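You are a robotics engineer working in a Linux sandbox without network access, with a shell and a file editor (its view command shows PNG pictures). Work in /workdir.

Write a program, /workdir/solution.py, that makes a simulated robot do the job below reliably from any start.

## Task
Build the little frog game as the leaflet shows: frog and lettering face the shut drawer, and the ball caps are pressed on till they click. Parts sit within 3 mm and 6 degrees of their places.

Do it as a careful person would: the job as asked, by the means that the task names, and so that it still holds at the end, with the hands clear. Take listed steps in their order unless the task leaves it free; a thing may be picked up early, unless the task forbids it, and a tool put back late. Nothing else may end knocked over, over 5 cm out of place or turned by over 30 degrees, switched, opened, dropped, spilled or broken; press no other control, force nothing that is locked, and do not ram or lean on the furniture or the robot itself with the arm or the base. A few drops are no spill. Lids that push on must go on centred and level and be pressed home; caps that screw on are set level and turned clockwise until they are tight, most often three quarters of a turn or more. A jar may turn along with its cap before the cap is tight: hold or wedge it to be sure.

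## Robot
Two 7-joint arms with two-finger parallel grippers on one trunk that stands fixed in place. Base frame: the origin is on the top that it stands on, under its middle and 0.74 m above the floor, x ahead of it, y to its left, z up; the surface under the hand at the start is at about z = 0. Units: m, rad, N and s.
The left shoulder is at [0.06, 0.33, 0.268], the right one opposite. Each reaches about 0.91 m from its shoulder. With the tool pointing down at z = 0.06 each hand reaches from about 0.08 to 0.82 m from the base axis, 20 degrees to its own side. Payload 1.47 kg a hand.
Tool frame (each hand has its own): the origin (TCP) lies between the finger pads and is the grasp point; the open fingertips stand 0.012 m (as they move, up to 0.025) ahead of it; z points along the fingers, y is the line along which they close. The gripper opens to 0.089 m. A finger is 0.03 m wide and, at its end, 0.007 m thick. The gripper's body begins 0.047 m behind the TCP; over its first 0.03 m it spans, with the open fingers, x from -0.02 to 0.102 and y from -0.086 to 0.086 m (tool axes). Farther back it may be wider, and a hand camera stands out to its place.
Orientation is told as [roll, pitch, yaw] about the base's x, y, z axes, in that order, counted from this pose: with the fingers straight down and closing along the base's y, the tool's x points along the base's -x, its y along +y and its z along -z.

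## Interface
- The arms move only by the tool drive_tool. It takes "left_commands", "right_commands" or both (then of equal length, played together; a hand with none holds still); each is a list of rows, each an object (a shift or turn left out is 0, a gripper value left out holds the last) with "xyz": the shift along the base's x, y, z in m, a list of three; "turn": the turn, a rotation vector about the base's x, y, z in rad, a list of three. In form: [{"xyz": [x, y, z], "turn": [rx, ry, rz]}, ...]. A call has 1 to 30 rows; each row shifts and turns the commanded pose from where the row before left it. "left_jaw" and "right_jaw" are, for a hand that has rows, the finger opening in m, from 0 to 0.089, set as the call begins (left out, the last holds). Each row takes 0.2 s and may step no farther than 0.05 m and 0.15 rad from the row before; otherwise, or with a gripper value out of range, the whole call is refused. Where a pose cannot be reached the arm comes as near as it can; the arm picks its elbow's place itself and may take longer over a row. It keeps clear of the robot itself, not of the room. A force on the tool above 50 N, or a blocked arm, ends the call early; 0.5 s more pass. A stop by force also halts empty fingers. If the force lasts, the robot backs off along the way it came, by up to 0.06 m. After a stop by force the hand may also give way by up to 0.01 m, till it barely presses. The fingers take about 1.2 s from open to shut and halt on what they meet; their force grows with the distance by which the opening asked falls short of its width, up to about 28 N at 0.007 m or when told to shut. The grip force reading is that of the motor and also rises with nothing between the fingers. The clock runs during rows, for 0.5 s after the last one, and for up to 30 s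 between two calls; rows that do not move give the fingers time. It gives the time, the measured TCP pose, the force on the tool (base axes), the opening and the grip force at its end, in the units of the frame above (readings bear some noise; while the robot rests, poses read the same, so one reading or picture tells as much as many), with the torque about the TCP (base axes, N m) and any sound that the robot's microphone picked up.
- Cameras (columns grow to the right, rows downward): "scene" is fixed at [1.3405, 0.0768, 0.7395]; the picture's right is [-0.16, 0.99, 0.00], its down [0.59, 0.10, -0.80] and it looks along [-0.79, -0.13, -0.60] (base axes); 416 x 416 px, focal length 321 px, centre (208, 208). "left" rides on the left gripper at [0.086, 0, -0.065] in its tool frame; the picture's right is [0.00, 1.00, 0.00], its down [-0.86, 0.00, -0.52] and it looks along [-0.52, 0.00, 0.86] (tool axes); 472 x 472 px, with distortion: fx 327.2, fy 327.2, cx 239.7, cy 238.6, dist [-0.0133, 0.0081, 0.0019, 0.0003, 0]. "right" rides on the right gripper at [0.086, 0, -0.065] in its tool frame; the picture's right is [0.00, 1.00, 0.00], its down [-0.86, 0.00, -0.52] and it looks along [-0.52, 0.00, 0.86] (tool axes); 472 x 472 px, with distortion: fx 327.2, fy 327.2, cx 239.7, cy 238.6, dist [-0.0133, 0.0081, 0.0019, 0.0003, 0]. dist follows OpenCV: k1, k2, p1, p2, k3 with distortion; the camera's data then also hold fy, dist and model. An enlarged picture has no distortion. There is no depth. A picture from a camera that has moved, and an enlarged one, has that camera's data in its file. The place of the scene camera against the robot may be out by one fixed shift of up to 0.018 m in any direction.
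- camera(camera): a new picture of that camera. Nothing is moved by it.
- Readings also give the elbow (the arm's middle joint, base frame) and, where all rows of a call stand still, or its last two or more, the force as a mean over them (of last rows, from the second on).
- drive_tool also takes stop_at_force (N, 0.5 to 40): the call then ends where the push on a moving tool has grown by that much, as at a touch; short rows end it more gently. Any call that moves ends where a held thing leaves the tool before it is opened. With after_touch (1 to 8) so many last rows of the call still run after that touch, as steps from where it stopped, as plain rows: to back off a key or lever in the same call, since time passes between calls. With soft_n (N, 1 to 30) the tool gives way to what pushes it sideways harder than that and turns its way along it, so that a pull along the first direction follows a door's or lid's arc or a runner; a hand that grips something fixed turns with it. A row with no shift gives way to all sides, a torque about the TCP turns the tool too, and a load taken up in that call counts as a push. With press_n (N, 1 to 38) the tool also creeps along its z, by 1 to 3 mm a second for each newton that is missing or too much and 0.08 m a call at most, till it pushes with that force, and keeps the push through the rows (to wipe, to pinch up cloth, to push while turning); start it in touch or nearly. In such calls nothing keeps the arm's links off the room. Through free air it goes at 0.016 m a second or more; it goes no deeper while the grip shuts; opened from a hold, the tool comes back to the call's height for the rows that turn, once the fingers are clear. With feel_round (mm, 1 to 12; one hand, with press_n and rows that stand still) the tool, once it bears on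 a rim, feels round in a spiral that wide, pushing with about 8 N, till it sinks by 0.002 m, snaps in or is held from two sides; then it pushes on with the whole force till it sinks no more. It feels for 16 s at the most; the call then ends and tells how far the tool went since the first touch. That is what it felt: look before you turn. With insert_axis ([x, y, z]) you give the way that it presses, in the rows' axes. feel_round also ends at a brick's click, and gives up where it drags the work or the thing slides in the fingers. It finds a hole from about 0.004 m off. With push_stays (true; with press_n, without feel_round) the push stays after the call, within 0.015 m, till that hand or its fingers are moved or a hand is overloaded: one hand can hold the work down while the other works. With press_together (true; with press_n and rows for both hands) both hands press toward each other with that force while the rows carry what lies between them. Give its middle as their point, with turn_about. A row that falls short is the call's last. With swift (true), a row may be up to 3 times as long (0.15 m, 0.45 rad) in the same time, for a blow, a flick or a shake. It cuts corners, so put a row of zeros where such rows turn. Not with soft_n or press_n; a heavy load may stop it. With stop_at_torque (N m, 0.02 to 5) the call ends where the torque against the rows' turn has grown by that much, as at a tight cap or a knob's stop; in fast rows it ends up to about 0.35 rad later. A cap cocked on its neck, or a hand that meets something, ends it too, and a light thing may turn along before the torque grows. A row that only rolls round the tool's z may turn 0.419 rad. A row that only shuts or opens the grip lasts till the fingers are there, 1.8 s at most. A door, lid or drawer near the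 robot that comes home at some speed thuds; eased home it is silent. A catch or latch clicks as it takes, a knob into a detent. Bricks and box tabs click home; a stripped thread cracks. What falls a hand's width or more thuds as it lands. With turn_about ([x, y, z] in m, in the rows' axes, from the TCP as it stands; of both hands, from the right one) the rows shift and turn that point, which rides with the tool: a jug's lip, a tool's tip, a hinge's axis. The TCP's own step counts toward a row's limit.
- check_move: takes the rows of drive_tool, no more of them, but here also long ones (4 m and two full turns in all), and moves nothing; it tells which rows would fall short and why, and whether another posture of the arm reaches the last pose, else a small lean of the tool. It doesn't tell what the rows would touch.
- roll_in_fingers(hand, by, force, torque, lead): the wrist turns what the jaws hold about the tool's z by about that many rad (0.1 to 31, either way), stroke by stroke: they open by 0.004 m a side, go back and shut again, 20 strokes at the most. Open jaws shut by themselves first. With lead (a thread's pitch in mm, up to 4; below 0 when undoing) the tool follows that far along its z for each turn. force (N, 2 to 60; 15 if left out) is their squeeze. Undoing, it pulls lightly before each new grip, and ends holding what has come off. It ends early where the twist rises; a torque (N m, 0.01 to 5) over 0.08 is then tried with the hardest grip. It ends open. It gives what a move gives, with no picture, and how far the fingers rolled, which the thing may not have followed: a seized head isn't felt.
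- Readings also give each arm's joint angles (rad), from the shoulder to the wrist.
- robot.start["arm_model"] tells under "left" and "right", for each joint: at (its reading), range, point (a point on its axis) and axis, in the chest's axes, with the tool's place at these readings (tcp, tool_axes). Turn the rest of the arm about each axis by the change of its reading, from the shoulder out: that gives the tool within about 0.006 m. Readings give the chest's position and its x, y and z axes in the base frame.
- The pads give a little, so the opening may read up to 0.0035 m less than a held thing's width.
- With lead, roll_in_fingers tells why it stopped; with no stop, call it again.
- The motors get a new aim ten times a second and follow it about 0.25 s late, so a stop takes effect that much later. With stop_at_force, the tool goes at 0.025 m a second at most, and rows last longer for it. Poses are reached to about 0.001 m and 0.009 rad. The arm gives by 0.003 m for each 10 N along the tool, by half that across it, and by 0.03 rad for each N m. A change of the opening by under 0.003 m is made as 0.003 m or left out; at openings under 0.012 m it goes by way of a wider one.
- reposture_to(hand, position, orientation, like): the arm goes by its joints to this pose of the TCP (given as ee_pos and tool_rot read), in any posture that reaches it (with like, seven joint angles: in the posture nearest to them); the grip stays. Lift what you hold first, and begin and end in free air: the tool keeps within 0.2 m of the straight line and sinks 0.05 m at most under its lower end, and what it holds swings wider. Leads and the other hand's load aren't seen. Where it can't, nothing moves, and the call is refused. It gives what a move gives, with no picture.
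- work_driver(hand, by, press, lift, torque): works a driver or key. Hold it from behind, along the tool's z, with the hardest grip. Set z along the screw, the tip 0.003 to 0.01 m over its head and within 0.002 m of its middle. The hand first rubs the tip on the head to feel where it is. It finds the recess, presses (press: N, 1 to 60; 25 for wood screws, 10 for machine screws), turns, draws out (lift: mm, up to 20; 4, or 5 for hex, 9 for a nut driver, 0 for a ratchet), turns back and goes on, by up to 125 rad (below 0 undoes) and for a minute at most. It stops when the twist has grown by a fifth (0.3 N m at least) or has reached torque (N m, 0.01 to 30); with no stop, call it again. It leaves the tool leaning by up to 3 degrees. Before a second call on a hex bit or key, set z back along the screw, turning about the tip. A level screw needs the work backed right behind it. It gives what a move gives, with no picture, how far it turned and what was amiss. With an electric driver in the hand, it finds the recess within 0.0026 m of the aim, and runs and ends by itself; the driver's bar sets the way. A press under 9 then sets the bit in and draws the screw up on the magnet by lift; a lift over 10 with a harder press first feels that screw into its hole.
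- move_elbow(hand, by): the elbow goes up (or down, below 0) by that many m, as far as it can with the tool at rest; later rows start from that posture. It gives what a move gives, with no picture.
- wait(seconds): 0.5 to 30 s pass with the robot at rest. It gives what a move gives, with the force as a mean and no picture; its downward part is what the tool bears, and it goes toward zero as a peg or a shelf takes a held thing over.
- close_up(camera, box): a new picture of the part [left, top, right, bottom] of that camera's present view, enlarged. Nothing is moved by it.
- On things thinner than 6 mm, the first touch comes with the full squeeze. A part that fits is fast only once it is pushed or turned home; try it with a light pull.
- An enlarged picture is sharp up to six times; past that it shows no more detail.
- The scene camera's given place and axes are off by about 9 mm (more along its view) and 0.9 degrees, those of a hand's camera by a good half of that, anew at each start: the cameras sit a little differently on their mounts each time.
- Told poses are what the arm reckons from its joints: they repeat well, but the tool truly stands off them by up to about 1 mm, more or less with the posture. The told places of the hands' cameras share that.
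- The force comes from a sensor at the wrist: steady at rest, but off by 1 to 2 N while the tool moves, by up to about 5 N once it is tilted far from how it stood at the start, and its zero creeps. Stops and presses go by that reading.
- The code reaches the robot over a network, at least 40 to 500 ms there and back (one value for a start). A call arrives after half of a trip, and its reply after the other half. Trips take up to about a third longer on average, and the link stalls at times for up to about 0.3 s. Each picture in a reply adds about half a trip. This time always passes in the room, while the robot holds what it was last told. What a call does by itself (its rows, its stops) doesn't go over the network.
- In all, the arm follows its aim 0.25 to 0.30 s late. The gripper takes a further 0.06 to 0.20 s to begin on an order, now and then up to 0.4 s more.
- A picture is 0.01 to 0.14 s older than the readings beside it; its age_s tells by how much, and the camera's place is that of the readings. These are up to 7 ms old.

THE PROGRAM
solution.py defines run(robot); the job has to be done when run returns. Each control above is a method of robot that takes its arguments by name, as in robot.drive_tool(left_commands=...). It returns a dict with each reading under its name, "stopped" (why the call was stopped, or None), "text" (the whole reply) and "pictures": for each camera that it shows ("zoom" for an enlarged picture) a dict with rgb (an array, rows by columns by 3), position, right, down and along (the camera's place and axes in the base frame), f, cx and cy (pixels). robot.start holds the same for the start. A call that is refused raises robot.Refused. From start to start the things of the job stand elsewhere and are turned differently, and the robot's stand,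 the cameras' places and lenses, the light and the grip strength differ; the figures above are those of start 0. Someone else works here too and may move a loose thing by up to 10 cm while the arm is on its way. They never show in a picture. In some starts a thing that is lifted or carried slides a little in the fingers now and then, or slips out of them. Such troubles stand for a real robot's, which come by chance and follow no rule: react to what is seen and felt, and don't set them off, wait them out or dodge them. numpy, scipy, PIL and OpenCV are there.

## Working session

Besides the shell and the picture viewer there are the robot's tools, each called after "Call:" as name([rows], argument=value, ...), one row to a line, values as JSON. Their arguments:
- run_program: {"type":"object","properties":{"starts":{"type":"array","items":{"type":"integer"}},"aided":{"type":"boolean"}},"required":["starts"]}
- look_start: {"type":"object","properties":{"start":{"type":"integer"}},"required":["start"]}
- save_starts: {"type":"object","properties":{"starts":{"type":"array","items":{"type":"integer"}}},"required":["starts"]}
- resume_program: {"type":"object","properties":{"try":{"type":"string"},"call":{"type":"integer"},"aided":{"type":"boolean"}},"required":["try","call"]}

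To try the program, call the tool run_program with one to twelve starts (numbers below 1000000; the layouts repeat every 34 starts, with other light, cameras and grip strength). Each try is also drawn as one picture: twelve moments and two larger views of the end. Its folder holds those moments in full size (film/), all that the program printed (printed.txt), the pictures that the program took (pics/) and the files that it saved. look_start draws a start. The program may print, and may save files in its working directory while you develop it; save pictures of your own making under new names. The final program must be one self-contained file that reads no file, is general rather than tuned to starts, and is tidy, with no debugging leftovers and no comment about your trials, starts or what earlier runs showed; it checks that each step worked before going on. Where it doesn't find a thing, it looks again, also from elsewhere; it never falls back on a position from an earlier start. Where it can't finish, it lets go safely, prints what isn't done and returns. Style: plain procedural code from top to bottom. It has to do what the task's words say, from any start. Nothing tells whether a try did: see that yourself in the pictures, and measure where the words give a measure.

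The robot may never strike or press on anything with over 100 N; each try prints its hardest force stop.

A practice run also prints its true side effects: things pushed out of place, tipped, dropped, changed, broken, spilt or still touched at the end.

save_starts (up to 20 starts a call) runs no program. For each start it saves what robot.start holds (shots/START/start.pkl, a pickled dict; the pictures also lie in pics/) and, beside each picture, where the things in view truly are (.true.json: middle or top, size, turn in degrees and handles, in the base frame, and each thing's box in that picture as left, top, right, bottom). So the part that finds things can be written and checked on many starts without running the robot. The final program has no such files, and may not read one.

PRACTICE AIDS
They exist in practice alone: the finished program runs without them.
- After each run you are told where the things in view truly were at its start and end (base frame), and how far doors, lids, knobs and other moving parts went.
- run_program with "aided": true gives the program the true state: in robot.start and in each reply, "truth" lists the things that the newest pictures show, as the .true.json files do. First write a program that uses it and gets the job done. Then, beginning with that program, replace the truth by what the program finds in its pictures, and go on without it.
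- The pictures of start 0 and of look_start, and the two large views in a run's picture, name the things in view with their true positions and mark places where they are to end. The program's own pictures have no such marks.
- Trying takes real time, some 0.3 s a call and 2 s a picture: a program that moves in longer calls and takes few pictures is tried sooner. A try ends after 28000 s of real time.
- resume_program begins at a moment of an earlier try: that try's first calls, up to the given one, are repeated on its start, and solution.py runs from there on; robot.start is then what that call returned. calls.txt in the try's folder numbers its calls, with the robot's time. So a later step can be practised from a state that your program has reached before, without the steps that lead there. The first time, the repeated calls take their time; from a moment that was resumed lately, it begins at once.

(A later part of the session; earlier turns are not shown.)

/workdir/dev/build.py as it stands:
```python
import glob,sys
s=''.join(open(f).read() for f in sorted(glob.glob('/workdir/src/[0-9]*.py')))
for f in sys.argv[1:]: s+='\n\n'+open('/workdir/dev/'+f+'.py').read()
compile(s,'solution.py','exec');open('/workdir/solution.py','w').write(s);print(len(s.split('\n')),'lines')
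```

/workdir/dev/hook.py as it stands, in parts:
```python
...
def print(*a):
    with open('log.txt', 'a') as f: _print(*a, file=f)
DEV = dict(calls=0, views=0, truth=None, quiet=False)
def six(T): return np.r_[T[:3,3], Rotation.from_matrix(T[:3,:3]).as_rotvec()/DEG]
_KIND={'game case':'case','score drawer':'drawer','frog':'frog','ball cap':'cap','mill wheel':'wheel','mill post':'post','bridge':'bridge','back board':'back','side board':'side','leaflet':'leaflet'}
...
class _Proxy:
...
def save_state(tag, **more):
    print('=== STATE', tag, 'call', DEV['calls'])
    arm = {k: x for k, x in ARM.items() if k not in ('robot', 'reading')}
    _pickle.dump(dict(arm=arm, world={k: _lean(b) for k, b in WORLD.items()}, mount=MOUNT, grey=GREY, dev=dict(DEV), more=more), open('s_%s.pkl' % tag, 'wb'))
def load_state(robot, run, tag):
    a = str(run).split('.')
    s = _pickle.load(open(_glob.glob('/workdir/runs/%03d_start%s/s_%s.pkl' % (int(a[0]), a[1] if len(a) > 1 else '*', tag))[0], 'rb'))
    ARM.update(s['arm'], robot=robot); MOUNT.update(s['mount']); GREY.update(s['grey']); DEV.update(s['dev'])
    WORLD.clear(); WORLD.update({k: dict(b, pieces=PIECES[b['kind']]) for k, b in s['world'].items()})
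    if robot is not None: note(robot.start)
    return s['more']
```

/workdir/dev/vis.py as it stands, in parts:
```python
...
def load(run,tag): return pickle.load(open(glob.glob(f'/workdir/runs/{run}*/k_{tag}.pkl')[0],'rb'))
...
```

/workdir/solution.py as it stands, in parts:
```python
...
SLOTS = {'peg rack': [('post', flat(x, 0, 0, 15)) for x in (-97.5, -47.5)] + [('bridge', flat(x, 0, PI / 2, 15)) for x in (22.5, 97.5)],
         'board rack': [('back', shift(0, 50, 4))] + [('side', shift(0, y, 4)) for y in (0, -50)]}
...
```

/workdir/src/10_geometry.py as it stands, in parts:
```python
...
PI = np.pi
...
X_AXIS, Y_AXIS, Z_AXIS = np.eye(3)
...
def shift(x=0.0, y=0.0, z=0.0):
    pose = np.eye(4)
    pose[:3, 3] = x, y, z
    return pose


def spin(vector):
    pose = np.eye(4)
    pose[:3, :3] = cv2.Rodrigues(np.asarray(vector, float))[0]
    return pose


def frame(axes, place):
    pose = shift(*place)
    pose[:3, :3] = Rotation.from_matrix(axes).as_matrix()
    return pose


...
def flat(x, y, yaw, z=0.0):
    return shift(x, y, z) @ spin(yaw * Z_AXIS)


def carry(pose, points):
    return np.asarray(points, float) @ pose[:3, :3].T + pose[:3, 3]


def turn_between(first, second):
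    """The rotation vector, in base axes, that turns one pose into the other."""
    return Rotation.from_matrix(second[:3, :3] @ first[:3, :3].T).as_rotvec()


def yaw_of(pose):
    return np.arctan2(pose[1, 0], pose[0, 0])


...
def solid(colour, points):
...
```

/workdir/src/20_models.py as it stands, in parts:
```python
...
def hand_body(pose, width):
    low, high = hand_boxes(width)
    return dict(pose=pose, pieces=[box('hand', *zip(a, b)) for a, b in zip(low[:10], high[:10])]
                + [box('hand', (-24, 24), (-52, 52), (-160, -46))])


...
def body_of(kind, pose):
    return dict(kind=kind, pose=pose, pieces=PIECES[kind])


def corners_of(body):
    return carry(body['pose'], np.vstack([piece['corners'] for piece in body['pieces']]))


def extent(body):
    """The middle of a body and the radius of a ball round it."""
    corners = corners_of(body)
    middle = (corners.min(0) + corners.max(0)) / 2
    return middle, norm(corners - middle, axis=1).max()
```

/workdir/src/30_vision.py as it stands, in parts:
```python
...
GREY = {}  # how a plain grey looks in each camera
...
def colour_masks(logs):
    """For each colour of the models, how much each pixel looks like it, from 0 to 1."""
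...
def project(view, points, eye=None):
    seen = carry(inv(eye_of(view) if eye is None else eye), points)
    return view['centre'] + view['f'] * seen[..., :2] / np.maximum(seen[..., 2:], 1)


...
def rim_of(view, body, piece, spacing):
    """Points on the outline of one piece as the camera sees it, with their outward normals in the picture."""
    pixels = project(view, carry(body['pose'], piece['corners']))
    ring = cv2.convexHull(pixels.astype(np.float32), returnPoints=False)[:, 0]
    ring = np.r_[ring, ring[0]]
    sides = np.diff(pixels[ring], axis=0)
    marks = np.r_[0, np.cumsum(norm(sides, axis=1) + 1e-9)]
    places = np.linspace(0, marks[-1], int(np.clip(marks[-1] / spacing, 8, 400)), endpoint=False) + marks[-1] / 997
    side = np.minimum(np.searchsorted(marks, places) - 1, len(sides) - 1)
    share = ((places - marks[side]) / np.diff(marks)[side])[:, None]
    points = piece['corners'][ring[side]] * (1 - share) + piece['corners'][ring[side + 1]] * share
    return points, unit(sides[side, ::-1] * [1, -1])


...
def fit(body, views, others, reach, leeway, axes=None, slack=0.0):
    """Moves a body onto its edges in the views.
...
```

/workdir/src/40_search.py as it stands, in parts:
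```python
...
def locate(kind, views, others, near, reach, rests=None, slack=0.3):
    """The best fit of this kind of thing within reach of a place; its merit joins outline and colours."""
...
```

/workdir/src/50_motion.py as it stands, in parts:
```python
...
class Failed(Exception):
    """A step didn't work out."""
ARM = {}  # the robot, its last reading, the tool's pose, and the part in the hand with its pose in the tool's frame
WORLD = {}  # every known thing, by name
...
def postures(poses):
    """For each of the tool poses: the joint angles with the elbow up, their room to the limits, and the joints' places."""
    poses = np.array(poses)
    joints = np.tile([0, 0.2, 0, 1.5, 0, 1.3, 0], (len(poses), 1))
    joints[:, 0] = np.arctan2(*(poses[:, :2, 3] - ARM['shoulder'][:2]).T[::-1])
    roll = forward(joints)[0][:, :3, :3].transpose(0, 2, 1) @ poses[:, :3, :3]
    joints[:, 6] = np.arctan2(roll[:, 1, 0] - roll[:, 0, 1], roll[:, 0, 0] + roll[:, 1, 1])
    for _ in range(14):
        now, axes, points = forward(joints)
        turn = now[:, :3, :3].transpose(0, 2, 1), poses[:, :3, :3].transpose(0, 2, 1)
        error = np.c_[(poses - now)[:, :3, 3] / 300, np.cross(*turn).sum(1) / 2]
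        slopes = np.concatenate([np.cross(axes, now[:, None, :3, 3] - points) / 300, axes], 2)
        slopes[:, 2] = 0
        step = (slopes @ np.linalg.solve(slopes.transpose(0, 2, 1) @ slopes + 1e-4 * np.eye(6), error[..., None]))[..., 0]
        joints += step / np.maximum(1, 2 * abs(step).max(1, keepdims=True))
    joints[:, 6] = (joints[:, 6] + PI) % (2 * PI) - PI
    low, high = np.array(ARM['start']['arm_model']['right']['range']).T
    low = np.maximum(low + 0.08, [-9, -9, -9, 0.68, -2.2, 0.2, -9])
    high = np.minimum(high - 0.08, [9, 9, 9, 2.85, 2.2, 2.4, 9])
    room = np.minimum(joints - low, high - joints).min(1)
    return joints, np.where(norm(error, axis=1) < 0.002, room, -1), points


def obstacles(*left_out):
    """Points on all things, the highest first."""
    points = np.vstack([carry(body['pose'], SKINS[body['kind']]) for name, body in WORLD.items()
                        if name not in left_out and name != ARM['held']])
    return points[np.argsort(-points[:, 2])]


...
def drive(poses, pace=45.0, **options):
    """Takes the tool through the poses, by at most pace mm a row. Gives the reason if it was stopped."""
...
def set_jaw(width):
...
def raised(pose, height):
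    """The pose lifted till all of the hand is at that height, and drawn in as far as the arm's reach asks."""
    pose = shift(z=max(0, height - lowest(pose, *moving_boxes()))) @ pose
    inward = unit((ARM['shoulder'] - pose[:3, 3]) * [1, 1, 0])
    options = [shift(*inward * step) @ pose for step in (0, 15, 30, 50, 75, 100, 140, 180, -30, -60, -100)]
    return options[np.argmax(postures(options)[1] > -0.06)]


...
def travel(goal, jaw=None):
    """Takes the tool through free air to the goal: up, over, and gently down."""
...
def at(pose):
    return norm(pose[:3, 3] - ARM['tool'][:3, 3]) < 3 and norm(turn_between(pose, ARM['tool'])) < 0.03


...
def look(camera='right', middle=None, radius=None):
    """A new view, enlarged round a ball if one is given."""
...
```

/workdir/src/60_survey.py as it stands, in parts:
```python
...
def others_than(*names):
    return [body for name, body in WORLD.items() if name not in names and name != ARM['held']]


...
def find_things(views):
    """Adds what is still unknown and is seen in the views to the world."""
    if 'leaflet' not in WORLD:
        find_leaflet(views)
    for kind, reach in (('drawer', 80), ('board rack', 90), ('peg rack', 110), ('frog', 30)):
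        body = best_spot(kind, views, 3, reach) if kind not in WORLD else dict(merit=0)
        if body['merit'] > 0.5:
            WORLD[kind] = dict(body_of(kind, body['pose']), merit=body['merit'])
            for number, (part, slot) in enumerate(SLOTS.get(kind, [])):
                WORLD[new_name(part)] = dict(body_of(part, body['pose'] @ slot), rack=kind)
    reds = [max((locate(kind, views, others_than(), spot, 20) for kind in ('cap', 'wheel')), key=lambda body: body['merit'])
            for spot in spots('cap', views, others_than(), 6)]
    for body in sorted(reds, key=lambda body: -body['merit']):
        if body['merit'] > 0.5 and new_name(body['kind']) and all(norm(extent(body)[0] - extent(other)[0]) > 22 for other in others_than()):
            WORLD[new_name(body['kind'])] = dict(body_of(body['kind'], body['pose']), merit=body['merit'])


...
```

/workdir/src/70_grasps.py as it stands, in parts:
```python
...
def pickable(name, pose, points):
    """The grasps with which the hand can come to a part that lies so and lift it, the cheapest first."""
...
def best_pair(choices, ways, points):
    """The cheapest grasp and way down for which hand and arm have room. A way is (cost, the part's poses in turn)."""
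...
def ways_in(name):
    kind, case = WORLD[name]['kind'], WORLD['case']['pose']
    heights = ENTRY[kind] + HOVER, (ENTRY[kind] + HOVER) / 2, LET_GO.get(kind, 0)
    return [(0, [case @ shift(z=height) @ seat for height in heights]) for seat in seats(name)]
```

```bash
cd /workdir; python - <<'E'
p='/workdir/src/50_motion.py';s=open(p).read()
s=s.replace("[9, 9, 9, 2.85, 2.2, 2.4, 9]","[9, 9, 9, 9, 2.2, 2.4, 9]")
open(p,'w').write(s)
p='/workdir/src/30_vision.py';s=open(p).read()
a=s.index("    marks = np.r_[0");b=s.index("    points = piece['corners'][ring[side]]")
s=s[:a]+'''    lengths = norm(sides, axis=1)
    marks = np.r_[0, np.cumsum(np.maximum(lengths / spacing, np.clip(lengths / 3 - 1, 1e-9, 3)).clip(0, 100))]
    places = np.linspace(0, marks[-1], max(8, int(marks[-1])), endpoint=False) + marks[-1] / 997
    side = np.minimum(np.searchsorted(marks, places) - 1, len(sides) - 1)
    share = ((places - marks[side]) / np.diff(marks)[side])[:, None]
'''+s[b:]
open(p,'w').write(s)
E
cat > src/80_handling.py <<'E'


# ---------------------------------------------------------------- picking up and putting in

def held_body():
    return body_of(WORLD[ARM['held']]['kind'], ARM['tool'] @ ARM['hold'])


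def in_sight(*left_out):
    """The bodies that may hide something, with what the hand holds."""
    return others_than(*left_out) + ([held_body()] if ARM['held'] and ARM['held'] not in left_out else [])


def move_base(name, pose):
    """Sets the pose of the case or a rack, and of the parts that sit in it."""
    WORLD[name]['pose'] = pose
    for body in WORLD.values():
        if body.get('base') == name:
            body['pose'] = pose @ body['seat']


def refit(name, view, reach=6):
    """Corrects the pose of the case or a rack, with all that is in it; tells how well it is seen there."""
    pose = WORLD[name]['pose']
    move_base(name, flat(*pose[:2, 3], yaw_of(pose)))
    inside = [part for part, body in WORLD.items() if body.get('base') == name] if name != 'case' else []
    pieces = [solid(piece['colour'], carry(WORLD[part]['seat'], piece['corners'])) for part in inside for piece in WORLD[part]['pieces']]
    body = fit(dict(WORLD[name], pieces=WORLD[name]['pieces'] + pieces), [view], in_sight(name, *inside), reach, (4, 4, 0.5, 0.002, 0.002, 0.02))
    move_base(name, body['pose'] if body['score'] > 0.5 else pose)
    return body['score']


def confirm(name):
    """Looks at a part from where the hand is and corrects its pose; tells whether it is seen there."""
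    body = WORLD[name]
    middle, radius = extent(body)
    if name == 'case' or 'base' in body:
        view = look()
        if refit(body.get('base', name), view) < 0.5:
            return False
        return name == 'case' or fit(body, [view], others_than(name), 2, (0.3, 0.3, 0.3, 0.003, 0.003, 0.003))['score'] > 0.35
    found = locate(body['kind'], [look('right', middle, radius + 25)], others_than(name), middle, 20)
    if found['merit'] > 0.6:
        body['pose'] = found['pose']
    return found['merit'] > 0.6


def apart(first, second):
    """How far the same thing at two poses lies from itself, at the most."""
    return norm(corners_of(first) - corners_of(second), axis=1).max()


def approach(name, choose):
    """Brings the open hand round a part, with the grasp that choose gives for where the part lies."""
    for _ in range(5):
        grasp = choose()
        if not grasp:
            return None
        planned = dict(WORLD[name])
        travel(planned['pose'] @ inv(grasp['hold']) @ shift(z=-STAND_OFF), grasp['jaw'])
        if not confirm(name):
            find_again(name)
            continue
        if WORLD[name]['kind'] == 'wheel' and norm(turn_between(planned['pose'], WORLD[name]['pose'])) > 2:
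            WORLD[name]['pose'] = WORLD[name]['pose'] @ spin(PI * Z_AXIS)
        if apart(planned, WORLD[name]) > 8:
            continue
        goal = WORLD[name]['pose'] @ inv(grasp['hold'])
        if not drive([goal @ shift(z=15 - STAND_OFF), goal], stop_at_force=5) and at(goal):
            return grasp
        drive([ARM['tool'] @ shift(z=-STAND_OFF)])
        find_again(name)
    raise Failed(f'the hand could not get at the {name}')


def take(name, choose):
    """Picks a part up; gives the grasp, or None if there is none."""
    for _ in range(3):
        grasp = approach(name, choose)
        if not grasp:
            return None
        set_jaw(0)
        if abs(ARM['width'] - grasp['width']) < 3.5:
            error = inv(ARM['tool']) @ WORLD[name]['pose'] @ inv(grasp['hold'])
            ARM.update(held=name, hold=shift(error[0, 3], 0, error[2, 3]) @ grasp['hold'], grasp=grasp)
            WORLD[name].pop('base', None)
            return grasp
        let_go(grasp['jaw'])
        find_again(name)
    raise Failed(f'the {name} could not be gripped')


def let_go(width, back=55):
    if ARM['held']:
        WORLD[ARM['held']]['pose'] = held_body()['pose']
        ARM['held'] = None
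    set_jaw(width)
    drive([ARM['tool'] @ shift(z=-back)], pace=15)


def scene_view(middle, radius):
    """A view of the scene camera, slid so that the case lies right in it; none if the case isn't seen."""
    view = look('scene', middle, radius)
    case = fit(WORLD['case'], [view], in_sight('case'), 4, (3, 3, 0.01, 1e-4, 1e-4, 1e-4))
    if case['score'] < 0.5:
        return []
    view['centre'] = view['centre'] + project(view, carry(case['pose'] @ inv(WORLD['case']['pose']), middle)) - project(view, middle)
    return [view]


def measure_in_hand():
    """Finds the case and the held part, which may have slid in the fingers, in the same pictures."""
    own = look()
    score = refit('case', own)
    part = held_body()
    middle, radius = extent(part)
    views = [own] + scene_view(middle - [0, 0, 25], radius + 60)
    others = others_than()
    firm = fit(part, views, others, 3, (0.5, 0.3, 0.4, 0.004, 0.01, 0.004), ARM['tool'], 0.15)
    loose = fit(part, views, others, 8, (4, 0.5, 4, 0.01, 0.15, 0.01), ARM['tool'], 0.15)
    print('case', round(score, 2), len(views), 'firm', round(firm['score'], 2), six(inv(ARM['tool']) @ firm['pose'] @ inv(part['pose']) @ ARM['tool']),
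          'loose', round(loose['score'], 2), six(inv(ARM['tool']) @ loose['pose'] @ inv(part['pose']) @ ARM['tool']))
    ARM['hold'] = inv(ARM['tool']) @ (loose if loose['score'] > firm['score'] + 0.08 else firm)['pose']


def put_in(name, way):
    """Lowers the held part along the way, which is given in the case's frame."""
    travel(WORLD['case']['pose'] @ way[0] @ inv(ARM['hold']))
    measure_in_hand()
    case = WORLD['case']['pose']
    goals = [case @ pose @ inv(ARM['hold']) for pose in (shift(z=-5) @ way[0], shift(z=-3) @ way[-1])]
    drive(goals, stop_at_force=6)
    print('off seat', six(inv(way[-1]) @ inv(case) @ held_body()['pose']))
E
cat > dev/t.py <<'E'
def find_again(name): print('FIND AGAIN', name); raise Failed('lost '+name)
def run(robot):
    load_state(_Proxy(robot),'18','survey')
    V=[]
    for n in range(2,10):
        d=_pickle.load(open('/workdir/runs/018_start0/v_%03d.pkl'%n,'rb'));v=d['view'];v['rgb']=v['rgb'].astype(np.float32);v['masks']=colour_masks(np.log(v['rgb']+4)-GREY['right']);v['hand']=hand_body(d['tool'],d['width']);V.append(v)
    find_things(V)
    for name in PARTS[1:10]:
        save_state(name.replace(' ',''))
        def choose():
            P=obstacles(name);g=best_pair(pickable(name,WORLD[name]['pose'],P),ways_in(name),P)
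            if g: g['way']=[inv(WORLD['case']['pose'])@p for p in g['way']];print('grasp',g['cost'],six(inv(g['hold'])),g['jaw'])
            return g
        g=take(name,choose)
        drive([shift(z=25)@ARM['tool']],stop_at_force=15)
        put_in(name,g['way'])
        let_go(g['width']+8)
        WORLD[name].update(base='case',seat=g['way'][-1]);move_base('case',WORLD['case']['pose'])
        look()
        t=[t for t in DEV['truth']if _KIND[t['name']]==WORLD[name]['kind']];print('TRUTH',t)
    save_state('caps')
    travel(raised(ARM['tool'],300))
E
python - <<'E'
p='/workdir/src/60_survey.py';s=open(p).read()
s=s.replace("dict(body_of(part, body['pose'] @ slot), rack=kind)","dict(body_of(part, body['pose'] @ slot), base=kind, seat=slot)").replace("for number, (part, slot) in enumerate(SLOTS.get(kind, [])):","for part, slot in SLOTS.get(kind, []):")
open(p,'w').write(s)
E
python dev/build.py hook t
```

```text
1300 lines
```

Call:
resume_program(try="018_start0", call=25, aided=true)

```text
start 0: the program ran to its end; ended at 438 s after 147 calls; force stops 0; side effects: none; picture: runs/020_start0/film.png
truly, at the start (base frame, m): game case middle [0.416, -0.094, 0.089], turned 38.0 degrees; back board middle [0.138, 0.074, 0.07], turned 135.0 degrees; side board middle [0.173, 0.11, 0.053], turned 135.0 degrees; side board middle [0.209, 0.145, 0.053], turned 135.0 degrees; frog middle [0.601, -0.443, 0.033], turned 111.0 degrees; mill post middle [0.368, 0.163, 0.03], turned 135.0 degrees; bridge middle [0.283, 0.247, 0.033], turned -135.0 degrees; mill post middle [0.332, 0.198, 0.03], turned 135.0 degrees; bridge middle [0.23, 0.301, 0.033], turned -135.0 degrees; mill wheel middle [0.632, -0.012, 0.015], turned -143.0 degrees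; score drawer middle [0.693, -0.201, 0.019], turned -140.0 degrees; ball cap middle [0.454, -0.32, 0.013], turned 39.0 degrees; ball cap middle [0.808, -0.357, 0.013], turned -92.0 degrees; leaflet middle [0.452, -0.537, 0.133], turned 141.0 degrees
truly, at the end (base frame, m): game case middle [0.416, -0.094, 0.089], turned 38.0 degrees; back board middle [0.355, -0.017, 0.124], turned 38.0 degrees; side board middle [0.33, -0.161, 0.107], turned 128.0 degrees; side board middle [0.501, -0.027, 0.107], turned 128.0 degrees; frog middle [0.417, -0.095, 0.091], turned 38.0 degrees; mill post middle [0.435, -0.161, 0.072], turned 38.0 degrees; bridge middle [0.361, -0.135, 0.075], turned -142.0 degrees; mill post middle [0.476, -0.128, 0.072], turned 38.0 degrees; bridge middle [0.468, -0.05, 0.075], turned -142.0 degrees; mill wheel middle [0.456, -0.145, 0.088], turned -142.0 degrees; score drawer middle [0.693, -0.201, 0.019], turned -140.0 degrees; ball cap middle [0.454, -0.32, 0.013], turned 39.0 degrees; ball cap middle [0.808, -0.357, 0.013], turned -92.0 degrees
```

```bash
cd /workdir; d=$(ls -d runs/* | tail -1); echo $d; cut -c1-230 $d/log.txt
```

```text
runs/020_start0
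=== STATE frog call 25
grasp 0.4611942884207441 [  0.    0.   27.2 127.3 127.3  -0. ] 60
   #26 77s drive 28 {'right_jaw': 0.06} [ 598.9 -440.9  226.5] F [0.2 0.3 0.3] w 60.0 j [-0.8  2.4]  
   #27 83s drive 4 {'stop_at_force': 10, 'right_jaw': 0.06} [ 596.9 -441.5   96.7] F [-0.3 -0.2  0.2] w 60.0 j [-0.7  2.3]  
   #28 view 13 right
   #29 88s drive 3 {'stop_at_force': 5} [ 599.2 -441.5   26.3] F [-0.2  0.   0.1] w 60.0 j [-0.6  2.2]  
   #30 90s drive 2 {'right_jaw': 0.0} [ 598.9 -441.7   26.7] F [-0.3  0.2  1.1] w 46.0 j [-0.6  2.2]  
   #31 92s drive 1  [ 598.9 -441.7   26.7] F [-0.4 -0.5  0.3] w 46.0 j [-0.6  2.2]  
   #32 94s drive 1 {'stop_at_force': 15} [ 598.7 -441.7   52.2] F [-0.1 -0.1 -2. ] w 46.0 j [-0.6  2.3]  
   #33 100s drive 30  [ 565.2 -284.5  240.8] F [ 0.1 -0.1 -1.9] w 46.0 j [-0.4  1. ]  
   #34 108s drive 30  [ 474.3 -142.   241.1] F [-0.3  0.  -1.9] w 46.0 j [-0.2 -0.7]  
   #35 112s drive 15  [414.2 -90.3 241.2] F [ 0.2 -0.2 -1.9] w 46.0 j [-0.2 -1.6]  
   #36 118s drive 4 {'stop_at_force': 10} [414.5 -90.6 105.6] F [ 0.  -0.1 -2.1] w 46.0 j [-0.2 -1.7]  
   #37 view 14 right
   #38 view 15 scene
case 0.97 2 firm 0.79 [ 0.4  0.5 -0.1  0.1  0.2  0. ] loose 0.81 [ 0.4  0.9 -0.5  0.5  0.2  0.1]
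   #39 122s drive 2 {'stop_at_force': 6} [415.1 -92.7  84.9] F [-0.1 -0.4 -1.6] w 46.0 j [-0.2 -1.7] stopped in row 2 (right hand): the force on the tool changed by as much as was asked; the commanded pose now lies on the row's li
off seat [-0.2 -1.3  0.5  0.1  0.1 -0.4]
   #40 123s drive 2 {'right_jaw': 0.054} [415.3 -92.6  85.2] F [ 0.  -0.1  0. ] w 53.6 j [-0.2 -1.7]  
   #41 124s drive 1  [415.3 -92.6  85.2] F [ 0.  -0.1  0. ] w 53.6 j [-0.2 -1.7]  
   #42 126s drive 4  [414.6 -92.4 139.5] F [ 0.  -0.3  0. ] w 53.6 j [-0.2 -1.6]  
   #43 view 16 right
TRUTH [{'name': 'frog', 'centre': [0.417, -0.095, 0.091], 'size': [0.046, 0.064, 0.066], 'yaw': 38.0, 'tilt': 0, 'foot_top_z': [0.058, 0.124]}]
=== STATE bridge1 call 43
grasp -0.0007493808169107682 [ -0.    0.   55.9   0.  180.    0. ] 26
   #44 131s drive 14 {'right_jaw': 0.026} [283.2 249.2 237.1] F [-0.4  0.1 -0.5] w 25.6 j [-0.1  0.4]  
   #45 136s drive 3 {'stop_at_force': 10, 'right_jaw': 0.026} [282.4 248.7 141.2] F [-0.2 -0.1  0.1] w 25.6 j [-0.1  0.4]  
   #46 view 17 right
   #47 140s drive 3 {'stop_at_force': 5} [281.3 247.2  70.3] F [ 0.   0.  -0.1] w 25.6 j [-0.   0.4]  
   #48 142s drive 2 {'right_jaw': 0.0} [281.4 247.1  70.4] F [ 0.  -0.1  0.2] w 12.0 j [-0.   0.4]  
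   #49 143s drive 1  [281.3 247.1  70.4] F [ 0.  -0.2  0.2] w 12.0 j [-0.   0.4]  
   #50 145s drive 1 {'stop_at_force': 15} [280.8 246.9  95.6] F [ 0.  -0.3 -0.6] w 12.0 j [-0.   0.4]  
   #51 149s drive 15  [ 360.1 -133.6  280.2] F [ 0.1  0.  -0.5] w 12.0 j [-0.3  0. ]  
   #52 156s drive 4 {'stop_at_force': 10} [ 360.3 -133.3  136.1] F [ 0.   0.  -0.4] w 12.0 j [-0.3  0. ]  
   #53 view 18 right
   #54 view 19 scene
case 0.95 2 firm 0.68 [-0.3  0.8 -0.1  0.2 -0.1  0. ] loose 0.69 [ 0.   0.9  0.1  0.4 -0.9  0. ]
   #55 160s drive 2 {'stop_at_force': 6} [ 360.7 -134.6  112.8] F [-0.2 -0.1  0.5] w 12.0 j [-0.3 -0. ] stopped in row 2 (right hand): the force on the tool changed by as much as was asked; the commanded pose now lies on the row's
off seat [ 0.6  1.7 -1.  -0.4  0.  -0.1]
   #56 162s drive 2 {'right_jaw': 0.02} [ 359.8 -135.   112.6] F [-0.1 -0.1 -0.2] w 19.6 j [-0.3 -0. ]  
   #57 163s drive 1  [ 359.9 -135.   112.6] F [ 0.  -0.1  0.2] w 19.6 j [-0.3 -0. ]  
   #58 164s drive 4  [ 360.3 -135.   167.3] F [-0.1  0.   0. ] w 19.6 j [-0.3  0. ]  
   #59 view 20 right
TRUTH [{'name': 'bridge', 'centre': [0.361, -0.135, 0.075], 'size': [0.058, 0.012, 0.056], 'yaw': -142.0, 'tilt': 0, 'foot_top_z': [0.047, 0.103]}, {'name': 'bridge', 'centre': [0.23, 0.301, 0.033], 'size': [0.058, 0.012, 0.056], 
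=== STATE bridge2 call 59
grasp -0.0007497443926664483 [ -0.    0.   55.9   0.  180.    0. ] 26
   #60 170s drive 16 {'right_jaw': 0.026} [228.5 300.1 240.3] F [0.  0.1 0.1] w 25.6 j [0.  0.5]  
   #61 174s drive 3 {'stop_at_force': 10, 'right_jaw': 0.026} [227.5 301.9 140.7] F [ 0.  -0.2  0. ] w 25.6 j [0.  0.5]  
   #62 view 21 right
   #63 179s drive 3 {'stop_at_force': 5} [227.9 299.3  69.8] F [-0.4  0.   0.2] w 25.6 j [0.  0.5]  
   #64 181s drive 2 {'right_jaw': 0.0} [227.8 299.3  69.5] F [-0.1 -0.2  0.3] w 12.0 j [0.  0.5]  
   #65 182s drive 1  [227.8 299.3  69.5] F [-0.1 -0.3  0.2] w 12.0 j [0.  0.5]  
   #66 184s drive 1 {'stop_at_force': 15} [228.1 299.4  94.8] F [-0.2 -0.3 -0.3] w 12.0 j [0.  0.5]  
   #67 188s drive 16  [466.6 -50.1 279.9] F [ 0.  -0.3 -0.6] w 12.0 j [-0.2 -0.1]  
   #68 195s drive 4 {'stop_at_force': 10} [467.8 -49.8 136.3] F [-0.1 -0.1 -0.3] w 12.0 j [-0.2 -0.1]  
   #69 view 22 right
   #70 view 23 scene
case 0.95 2 firm 0.81 [-0.3  0.6 -0.5  0.3 -0.1  0. ] loose 0.86 [-0.3  0.9 -1.   0.5  0.2 -0. ]
   #71 198s drive 2 {'stop_at_force': 6} [466.8 -50.1 111.5] F [ 0.2 -0.5  3.2] w 12.0 j [-0.2 -0.1]  
off seat [ 0.6  1.  -1.4 -0.1  0.2 -0.2]
   #72 200s drive 2 {'right_jaw': 0.02} [466.6 -50.1 109.5] F [ 0.  -0.2  0.3] w 19.6 j [-0.2 -0.1]  
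   #73 201s drive 1  [466.6 -50.1 109.5] F [ 0.  -0.2  0.3] w 19.6 j [-0.2 -0.1]  
   #74 203s drive 4  [466.2 -50.3 164.8] F [ 0.  -0.1 -0.1] w 19.6 j [-0.2 -0.1]  
   #75 view 24 right
TRUTH [{'name': 'bridge', 'centre': [0.361, -0.135, 0.075], 'size': [0.058, 0.012, 0.056], 'yaw': -142.0, 'tilt': 0, 'foot_top_z': [0.047, 0.103]}, {'name': 'bridge', 'centre': [0.468, -0.05, 0.075], 'size': [0.058, 0.012, 0.056],
=== STATE post1 call 75
grasp -0.000749320351702344 [  -0.     0.    44.9  127.3 -127.3    0. ] 26
   #76 207s drive 8 {'right_jaw': 0.026} [365.6 161.5 239.8] F [ 0.2 -0.2  0.1] w 25.6 j [-0.   0.2]  
   #77 212s drive 3 {'stop_at_force': 10, 'right_jaw': 0.026} [366.  162.8 129.1] F [ 0.  -0.3  0.4] w 25.6 j [-0.1  0.2]  
   #78 view 25 right
   #79 217s drive 3 {'stop_at_force': 5} [366.6 162.5  59.1] F [0.3 0.2 0. ] w 25.6 j [-0.   0.2]  
   #80 218s drive 2 {'right_jaw': 0.0} [366.6 162.3  59.4] F [0.1 0.  0.2] w 12.0 j [-0.   0.2]  
   #81 220s drive 1  [366.5 162.3  59.4] F [ 0.  -0.1  0.2] w 12.0 j [-0.   0.2]  
   #82 222s drive 1 {'stop_at_force': 15} [366.3 161.9  84.6] F [-0.1 -0.3 -0.5] w 12.0 j [-0.   0.2]  
   #83 227s drive 23  [ 433.9 -157.1  268.9] F [ 0.2  0.1 -0.3] w 12.0 j [-0.4  1.4]  
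   #84 234s drive 4 {'stop_at_force': 10} [ 433.6 -158.   125.4] F [ 0.  -0.4 -0.4] w 12.0 j [-0.4  1.4]  
   #85 view 26 right
   #86 view 27 scene
case 0.98 2 firm 0.85 [-0.6  0.6 -0.3 -0.  -0.3  0. ] loose 0.89 [-0.1  0.8 -0.5 -0.  -1.2  0.1]
   #87 238s drive 2 {'stop_at_force': 6} [ 434.4 -158.8  101.3] F [-0.7 -0.4  3.7] w 12.0 j [-0.4  1.3]  
off seat [-1.  -0.1 -1.1  0.1  0.2  0.2]
   #88 239s drive 2 {'right_jaw': 0.02} [ 433.9 -158.9   99.7] F [ 0.  -0.1  0.1] w 20.4 j [-0.4  1.3]  
   #89 240s drive 1  [ 433.9 -159.    99.7] F [ 0.  -0.3  0.1] w 20.4 j [-0.4  1.3]  
   #90 242s drive 4  [ 433.8 -159.3  154.3] F [0.  0.1 0.2] w 20.4 j [-0.3  1.4]  
   #91 view 28 right
TRUTH [{'name': 'mill post', 'centre': [0.435, -0.161, 0.072], 'size': [0.012, 0.018, 0.05], 'yaw': 38.0, 'tilt': 0, 'foot_top_z': [0.047, 0.097]}, {'name': 'mill post', 'centre': [0.332, 0.198, 0.03], 'size': [0.012, 0.018, 0.05]
=== STATE post2 call 91
grasp -0.0007490845656015594 [  -0.     0.    44.9  127.3 -127.3    0. ] 26
   #92 248s drive 21 {'right_jaw': 0.026} [329.6 198.9 240.6] F [-0.1 -0.2  0.1] w 26.4 j [-0.   0.3]  
   #93 254s drive 3 {'stop_at_force': 10, 'right_jaw': 0.026} [331.7 198.5 129.3] F [ 0.  -0.3  0.1] w 26.4 j [0.  0.3]  
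   #94 view 29 right
   #95 258s drive 3 {'stop_at_force': 5} [330.5 197.2  59.2] F [ 0.  -0.5  0. ] w 26.4 j [-0.   0.3]  
   #96 260s drive 2 {'right_jaw': 0.0} [330.8 197.3  59.5] F [ 0.2 -0.3  0. ] w 12.0 j [-0.   0.3]  
   #97 261s drive 1  [330.8 197.3  59.4] F [ 0.3 -0.2 -0.3] w 12.0 j [-0.   0.3]  
   #98 263s drive 1 {'stop_at_force': 15} [330.8 197.2  85. ] F [ 0.1 -0.4 -0.5] w 12.0 j [-0.   0.3]  
   #99 269s drive 22  [ 474.8 -125.7  269.3] F [-0.1 -0.1 -0.5] w 12.0 j [-0.3  1.4]  
   #100 275s drive 4 {'stop_at_force': 10} [ 475.4 -126.1  124.3] F [ 0.3 -0.1 -0.2] w 12.0 j [-0.3  1.3]  
   #101 view 30 right
   #102 view 31 scene
case 0.97 2 firm 0.84 [-0.2  0.5 -0.2 -0.  -0.   0. ] loose 0.89 [ 0.   0.7 -0.3  0.1 -0.5  0.1]
   #103 279s drive 2 {'stop_at_force': 6} [ 475.5 -126.5  101.3] F [-1.7 -0.7  3.9] w 12.0 j [-0.4  1.3]  
off seat [-0.6 -0.2 -1.1  0.3  0.1 -0.2]
   #104 281s drive 2 {'right_jaw': 0.02} [ 475.5 -126.6  101.3] F [ 0.3 -0.1  0.2] w 20.4 j [-0.4  1.3]  
   #105 282s drive 1  [ 475.5 -126.5  101.3] F [ 0.4 -0.1  0. ] w 20.4 j [-0.4  1.3]  
   #106 284s drive 4  [ 475.4 -126.8  153.8] F [ 0.3 -0.1  0. ] w 20.4 j [-0.4  1.3]  
   #107 view 32 right
TRUTH [{'name': 'mill post', 'centre': [0.435, -0.161, 0.072], 'size': [0.012, 0.018, 0.05], 'yaw': 38.0, 'tilt': 0, 'foot_top_z': [0.047, 0.097]}, {'name': 'mill post', 'centre': [0.476, -0.128, 0.072], 'size': [0.012, 0.018, 0.0
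=== STATE wheel call 107
grasp 0.5601727823035022 [ -0.    0.   19.7 180.    0.    0. ] 42.7
   #108 289s drive 15 {'right_jaw': 0.0427} [630.  -10.3 239.7] F [ 0.2 -0.1 -0.2] w 42.3 j [-0.2 -0.2]  
   #109 296s drive 4 {'stop_at_force': 10, 'right_jaw': 0.0427} [631.   -9.8 104.1] F [-0.1 -0.2  0.1] w 42.3 j [-0.2 -0.2]  
   #110 view 33 right
   #111 300s drive 3 {'stop_at_force': 5} [631.1 -11.1  34.3] F [0.  0.1 0. ] w 42.3 j [-0.2 -0.2]  
   #112 302s drive 2 {'right_jaw': 0.0} [630.8 -11.2  33.9] F [ 0.3 -0.2  0.2] w 28.4 j [-0.2 -0.2]  
   #113 303s drive 1  [630.8 -11.2  33.9] F [0.3 0.2 0.3] w 28.4 j [-0.2 -0.2]  
   #114 305s drive 1 {'stop_at_force': 15} [630.7 -10.8  59.4] F [ 0.4  0.  -0.3] w 28.4 j [-0.2 -0.2]  
   #115 308s drive 11  [ 458.  -148.8  251.7] F [ 0.4 -0.5 -0.1] w 28.4 j [-0.2 -0.5]  
   #116 314s drive 4 {'stop_at_force': 10} [ 458.6 -149.2  131.2] F [ 0.4 -0.2 -0.2] w 28.4 j [-0.2 -0.6]  
   #117 view 34 right
   #118 view 35 scene
case 0.96 2 firm 0.82 [-1.   0.8 -0.3 -0.  -0.5 -0. ] loose 0.82 [-2.5  0.9  1.2  0.2 -1.2  0. ]
   #119 318s drive 2 {'stop_at_force': 6} [ 459.7 -149.2  106.4] F [ 0.3 -0.6  0.7] w 28.4 j [-0.2 -0.7] stopped in row 2 (right hand): the force on the tool changed by as much as was asked; the commanded pose now lies on the row'
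off seat [-0.6 -1.8  1.  -0.2  0.2 -0.1]
   #120 320s drive 2 {'right_jaw': 0.0367} [ 459.7 -149.1  106.3] F [ 0.3 -0.2  0.1] w 37.2 j [-0.2 -0.7]  
   #121 321s drive 1  [ 459.7 -149.1  106.3] F [ 0.3 -0.2  0.3] w 37.2 j [-0.2 -0.7]  
   #122 322s drive 4  [ 470.3 -164.7  158.3] F [ 0.3 -0.3 -0.1] w 37.2 j [-0.2 -0.6]  
   #123 view 36 right
TRUTH [{'name': 'mill wheel', 'centre': [0.456, -0.145, 0.088], 'size': [0.062, 0.029, 0.029], 'yaw': -142.0, 'tilt': 23, 'foot_top_z': [0.069, 0.107]}]
=== STATE back call 123
grasp -0.000748767367858598 [ -0.    0.  126.7 180.    0.    0. ] 20
   #124 329s drive 23 {'right_jaw': 0.02} [135.   73.8 239.1] F [ 0.3 -0.3 -0.1] w 20.0 j [ 0.4 -1. ]  
   #125 331s drive 1 {'stop_at_force': 10, 'right_jaw': 0.02} [135.4  75.8 200.6] F [ 0.2  0.1 -0.1] w 20.0 j [ 0.4 -1. ]  
   #126 view 37 right
   #127 336s drive 3 {'stop_at_force': 5} [137.5  74.8 131.1] F [0.2 0.  0.4] w 20.0 j [ 0.4 -1. ]  
   #128 338s drive 2 {'right_jaw': 0.0} [137.6  74.8 131.3] F [-0.2 -0.2  0.3] w 6.0 j [ 0.4 -1. ]  
   #129 339s drive 1  [137.6  74.8 131.3] F [-0.9 -0.8  0.4] w 6.0 j [ 0.4 -1. ]  
   #130 341s drive 1 {'stop_at_force': 15} [137.3  75.5 156.2] F [ 0.  -0.1 -1. ] w 6.0 j [ 0.4 -1. ]  
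   #131 346s drive 23  [355.3 -15.  341.6] F [ 0.  -0.1 -1. ] w 6.0 j [0.2 0.1]  
   #132 349s drive 1 {'stop_at_force': 10} [354.  -15.2 307.6] F [ 0.2  0.  -0.9] w 6.0 j [0.2 0.1]  
   #133 view 38 right
   #134 view 39 scene
case 0.88 2 firm 0.94 [-1.   0.8  0.2  0.2  0.3 -0.1] loose 0.95 [-1.6  0.8  0.5  0.2  0.5 -0.1]
   #135 356s drive 4 {'stop_at_force': 6} [353.4 -15.3 185.3] F [ 0.  -0.5  0.3] w 6.0 j [0.3 0.1] stopped in row 4 (right hand): the force on the tool changed by as much as was asked; the commanded pose now lies on the row's line
off seat [-0.3 -1.4  0.2 -0.2 -0.2 -0.1]
   #136 358s drive 2 {'right_jaw': 0.014} [353.2 -15.8 185.1] F [ 0.  -0.3  0.3] w 14.0 j [0.3 0.1]  
   #137 359s drive 1  [353.2 -15.8 185.1] F [0.  0.1 0. ] w 14.0 j [0.3 0.1]  
   #138 361s drive 4  [353.3 -15.5 239.9] F [ 0.  -0.1 -0.1] w 14.0 j [0.2 0.1]  
   #139 view 40 right
TRUTH [{'name': 'back board', 'centre': [0.355, -0.017, 0.124], 'size': [0.206, 0.006, 0.132], 'yaw': 38.0, 'tilt': 0, 'foot_top_z': [0.058, 0.19]}]
=== STATE side1 call 139
grasp -0.0007485711799556241 [ 25.    0.   74.7   0.  180.    0. ] 20
   #140 365s drive 12 {'right_jaw': 0.02} [154.2 127.3 240.3] F [ 0.  -0.1 -0.1] w 20.0 j [0.6 2.1]  
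   #141 370s drive 3 {'stop_at_force': 10, 'right_jaw': 0.02} [154.2 128.8 149.1] F [0.  0.  0.1] w 20.0 j [0.6 2.2]  
   #142 view 41 right
   #143 374s drive 3 {'stop_at_force': 5} [154.6 126.1  79. ] F [-0.1  0.2  0. ] w 20.0 j [0.6 2.3]  
   #144 376s drive 2 {'right_jaw': 0.0} [154.6 126.2  79.1] F [0.3 0.2 0. ] w 6.0 j [0.6 2.3]  
   #145 377s drive 1  [154.5 126.2  79.1] F [ 0.   0.3 -0.2] w 6.0 j [0.6 2.3]  
   #146 379s drive 1 {'stop_at_force': 15} [154.8 125.8 104.3] F [-0.2 -0.3 -0.4] w 6.0 j [0.6 2.3]  
   #147 383s drive 13  [ 313.5 -140.2  288.9] F [ 0.1  0.3 -0.7] w 6.0 j [0.1 1.5]  
   #148 385s drive 1 {'stop_at_force': 10} [ 314.4 -139.6  254.1] F [ 0.   0.1 -0.4] w 6.0 j [0.1 1.5]  
   #149 view 42 right
   #150 view 43 scene
case 0.75 2 firm 0.94 [-0.7  0.7 -0.3  0.1  0.5  0. ] loose 0.94 [-1.1  0.9 -0.4  0.1  0.6  0. ]
   #151 393s drive 4 {'stop_at_force': 6} [ 314.9 -141.2  133.2] F [-0.2  0.   0.7] w 6.0 j [0.2 1.5] stopped in row 4 (right hand): the force on the tool changed by as much as was asked; the commanded pose now lies on the row's l
off seat [-0.2  1.   1.   0.1 -0.1 -0.2]
   #152 394s drive 2 {'right_jaw': 0.014} [ 314.2 -141.4  133.3] F [-0.3 -0.1  0.1] w 14.0 j [0.2 1.5]  
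   #153 396s drive 1  [ 314.2 -141.4  133.3] F [-0.4 -0.2  0.1] w 14.0 j [0.2 1.5]  
   #154 397s drive 4  [ 314.8 -142.3  188.3] F [-0.2  0.1  0. ] w 14.0 j [0.1 1.5]  
   #155 view 44 right
TRUTH [{'name': 'side board', 'centre': [0.33, -0.161, 0.107], 'size': [0.186, 0.006, 0.098], 'yaw': 128.0, 'tilt': 0, 'foot_top_z': [0.058, 0.156]}, {'name': 'side board', 'centre': [0.209, 0.145, 0.053], 'size': [0.186, 0.006, 0
=== STATE side2 call 155
grasp -0.0007441711130743438 [ 25.    0.   74.7   0.  180.    0. ] 20
   #156 402s drive 11 {'right_jaw': 0.02} [190.  162.4 240.1] F [-0.1  0.   0. ] w 20.0 j [0.6 2.2]  
   #157 407s drive 3 {'stop_at_force': 10, 'right_jaw': 0.02} [191.5 162.7 149.1] F [-0.4 -0.2  0.1] w 20.0 j [0.6 2.2]  
   #158 view 45 right
   #159 411s drive 3 {'stop_at_force': 5} [189.4 161.1  79.7] F [-0.2 -0.2  0.1] w 20.0 j [0.5 2.3]  
   #160 414s drive 2 {'right_jaw': 0.0} [188.9 162.   79.9] F [1.4 0.3 0.1] w 6.0 j [0.5 2.3]  
   #161 415s drive 1  [188.9 162.   79.9] F [1.4 0.1 0. ] w 6.0 j [0.5 2.3]  
   #162 417s drive 1 {'stop_at_force': 15} [188.7 161.4 104.8] F [-0.3 -0.1 -0.6] w 6.0 j [0.6 2.3]  
   #163 421s drive 14  [485.8  -5.2 290.1] F [-0.1 -0.1 -0.7] w 6.0 j [0.3 1.6]  
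   #164 423s drive 1 {'stop_at_force': 10} [485.6  -5.4 254.6] F [-0.1 -0.1 -0.6] w 6.0 j [0.3 1.6]  
   #165 view 46 right
   #166 view 47 scene
case 0.81 2 firm 0.91 [-1.7  0.7 -0.5  0.1  0.3  0.1] loose 0.92 [-2.4  0.8 -0.9  0.3  0.3  0.1]
   #167 431s drive 4 {'stop_at_force': 6} [485.9  -6.9 133.8] F [ 1.4 -0.6 -0.1] w 6.0 j [0.3 1.6] stopped in row 4 (right hand): the force on the tool changed by as much as was asked; the commanded pose now lies on the row's line
off seat [-0.6  1.4  1.4  0.2  0.1 -0.2]
   #168 432s drive 2 {'right_jaw': 0.014} [485.5  -6.9 133.6] F [-0.1 -0.2  0.1] w 14.0 j [0.3 1.6]  
   #169 434s drive 1  [485.5  -6.9 133.6] F [ 0.  -0.2 -0.1] w 14.0 j [0.3 1.6]  
   #170 435s drive 4  [486.2  -6.9 189.6] F [ 0.2 -0.2  0.1] w 14.0 j [0.3 1.6]  
   #171 view 48 right
TRUTH [{'name': 'side board', 'centre': [0.33, -0.161, 0.107], 'size': [0.186, 0.006, 0.098], 'yaw': 128.0, 'tilt': 0, 'foot_top_z': [0.058, 0.156]}, {'name': 'side board', 'centre': [0.501, -0.027, 0.107], 'size': [0.186, 0.006, 
=== STATE caps call 171
   #172 438s drive 4  [485.9  -6.8 324. ] F [ 0.   0.  -0.4] w 14.0 j [0.3 1.6]  
```

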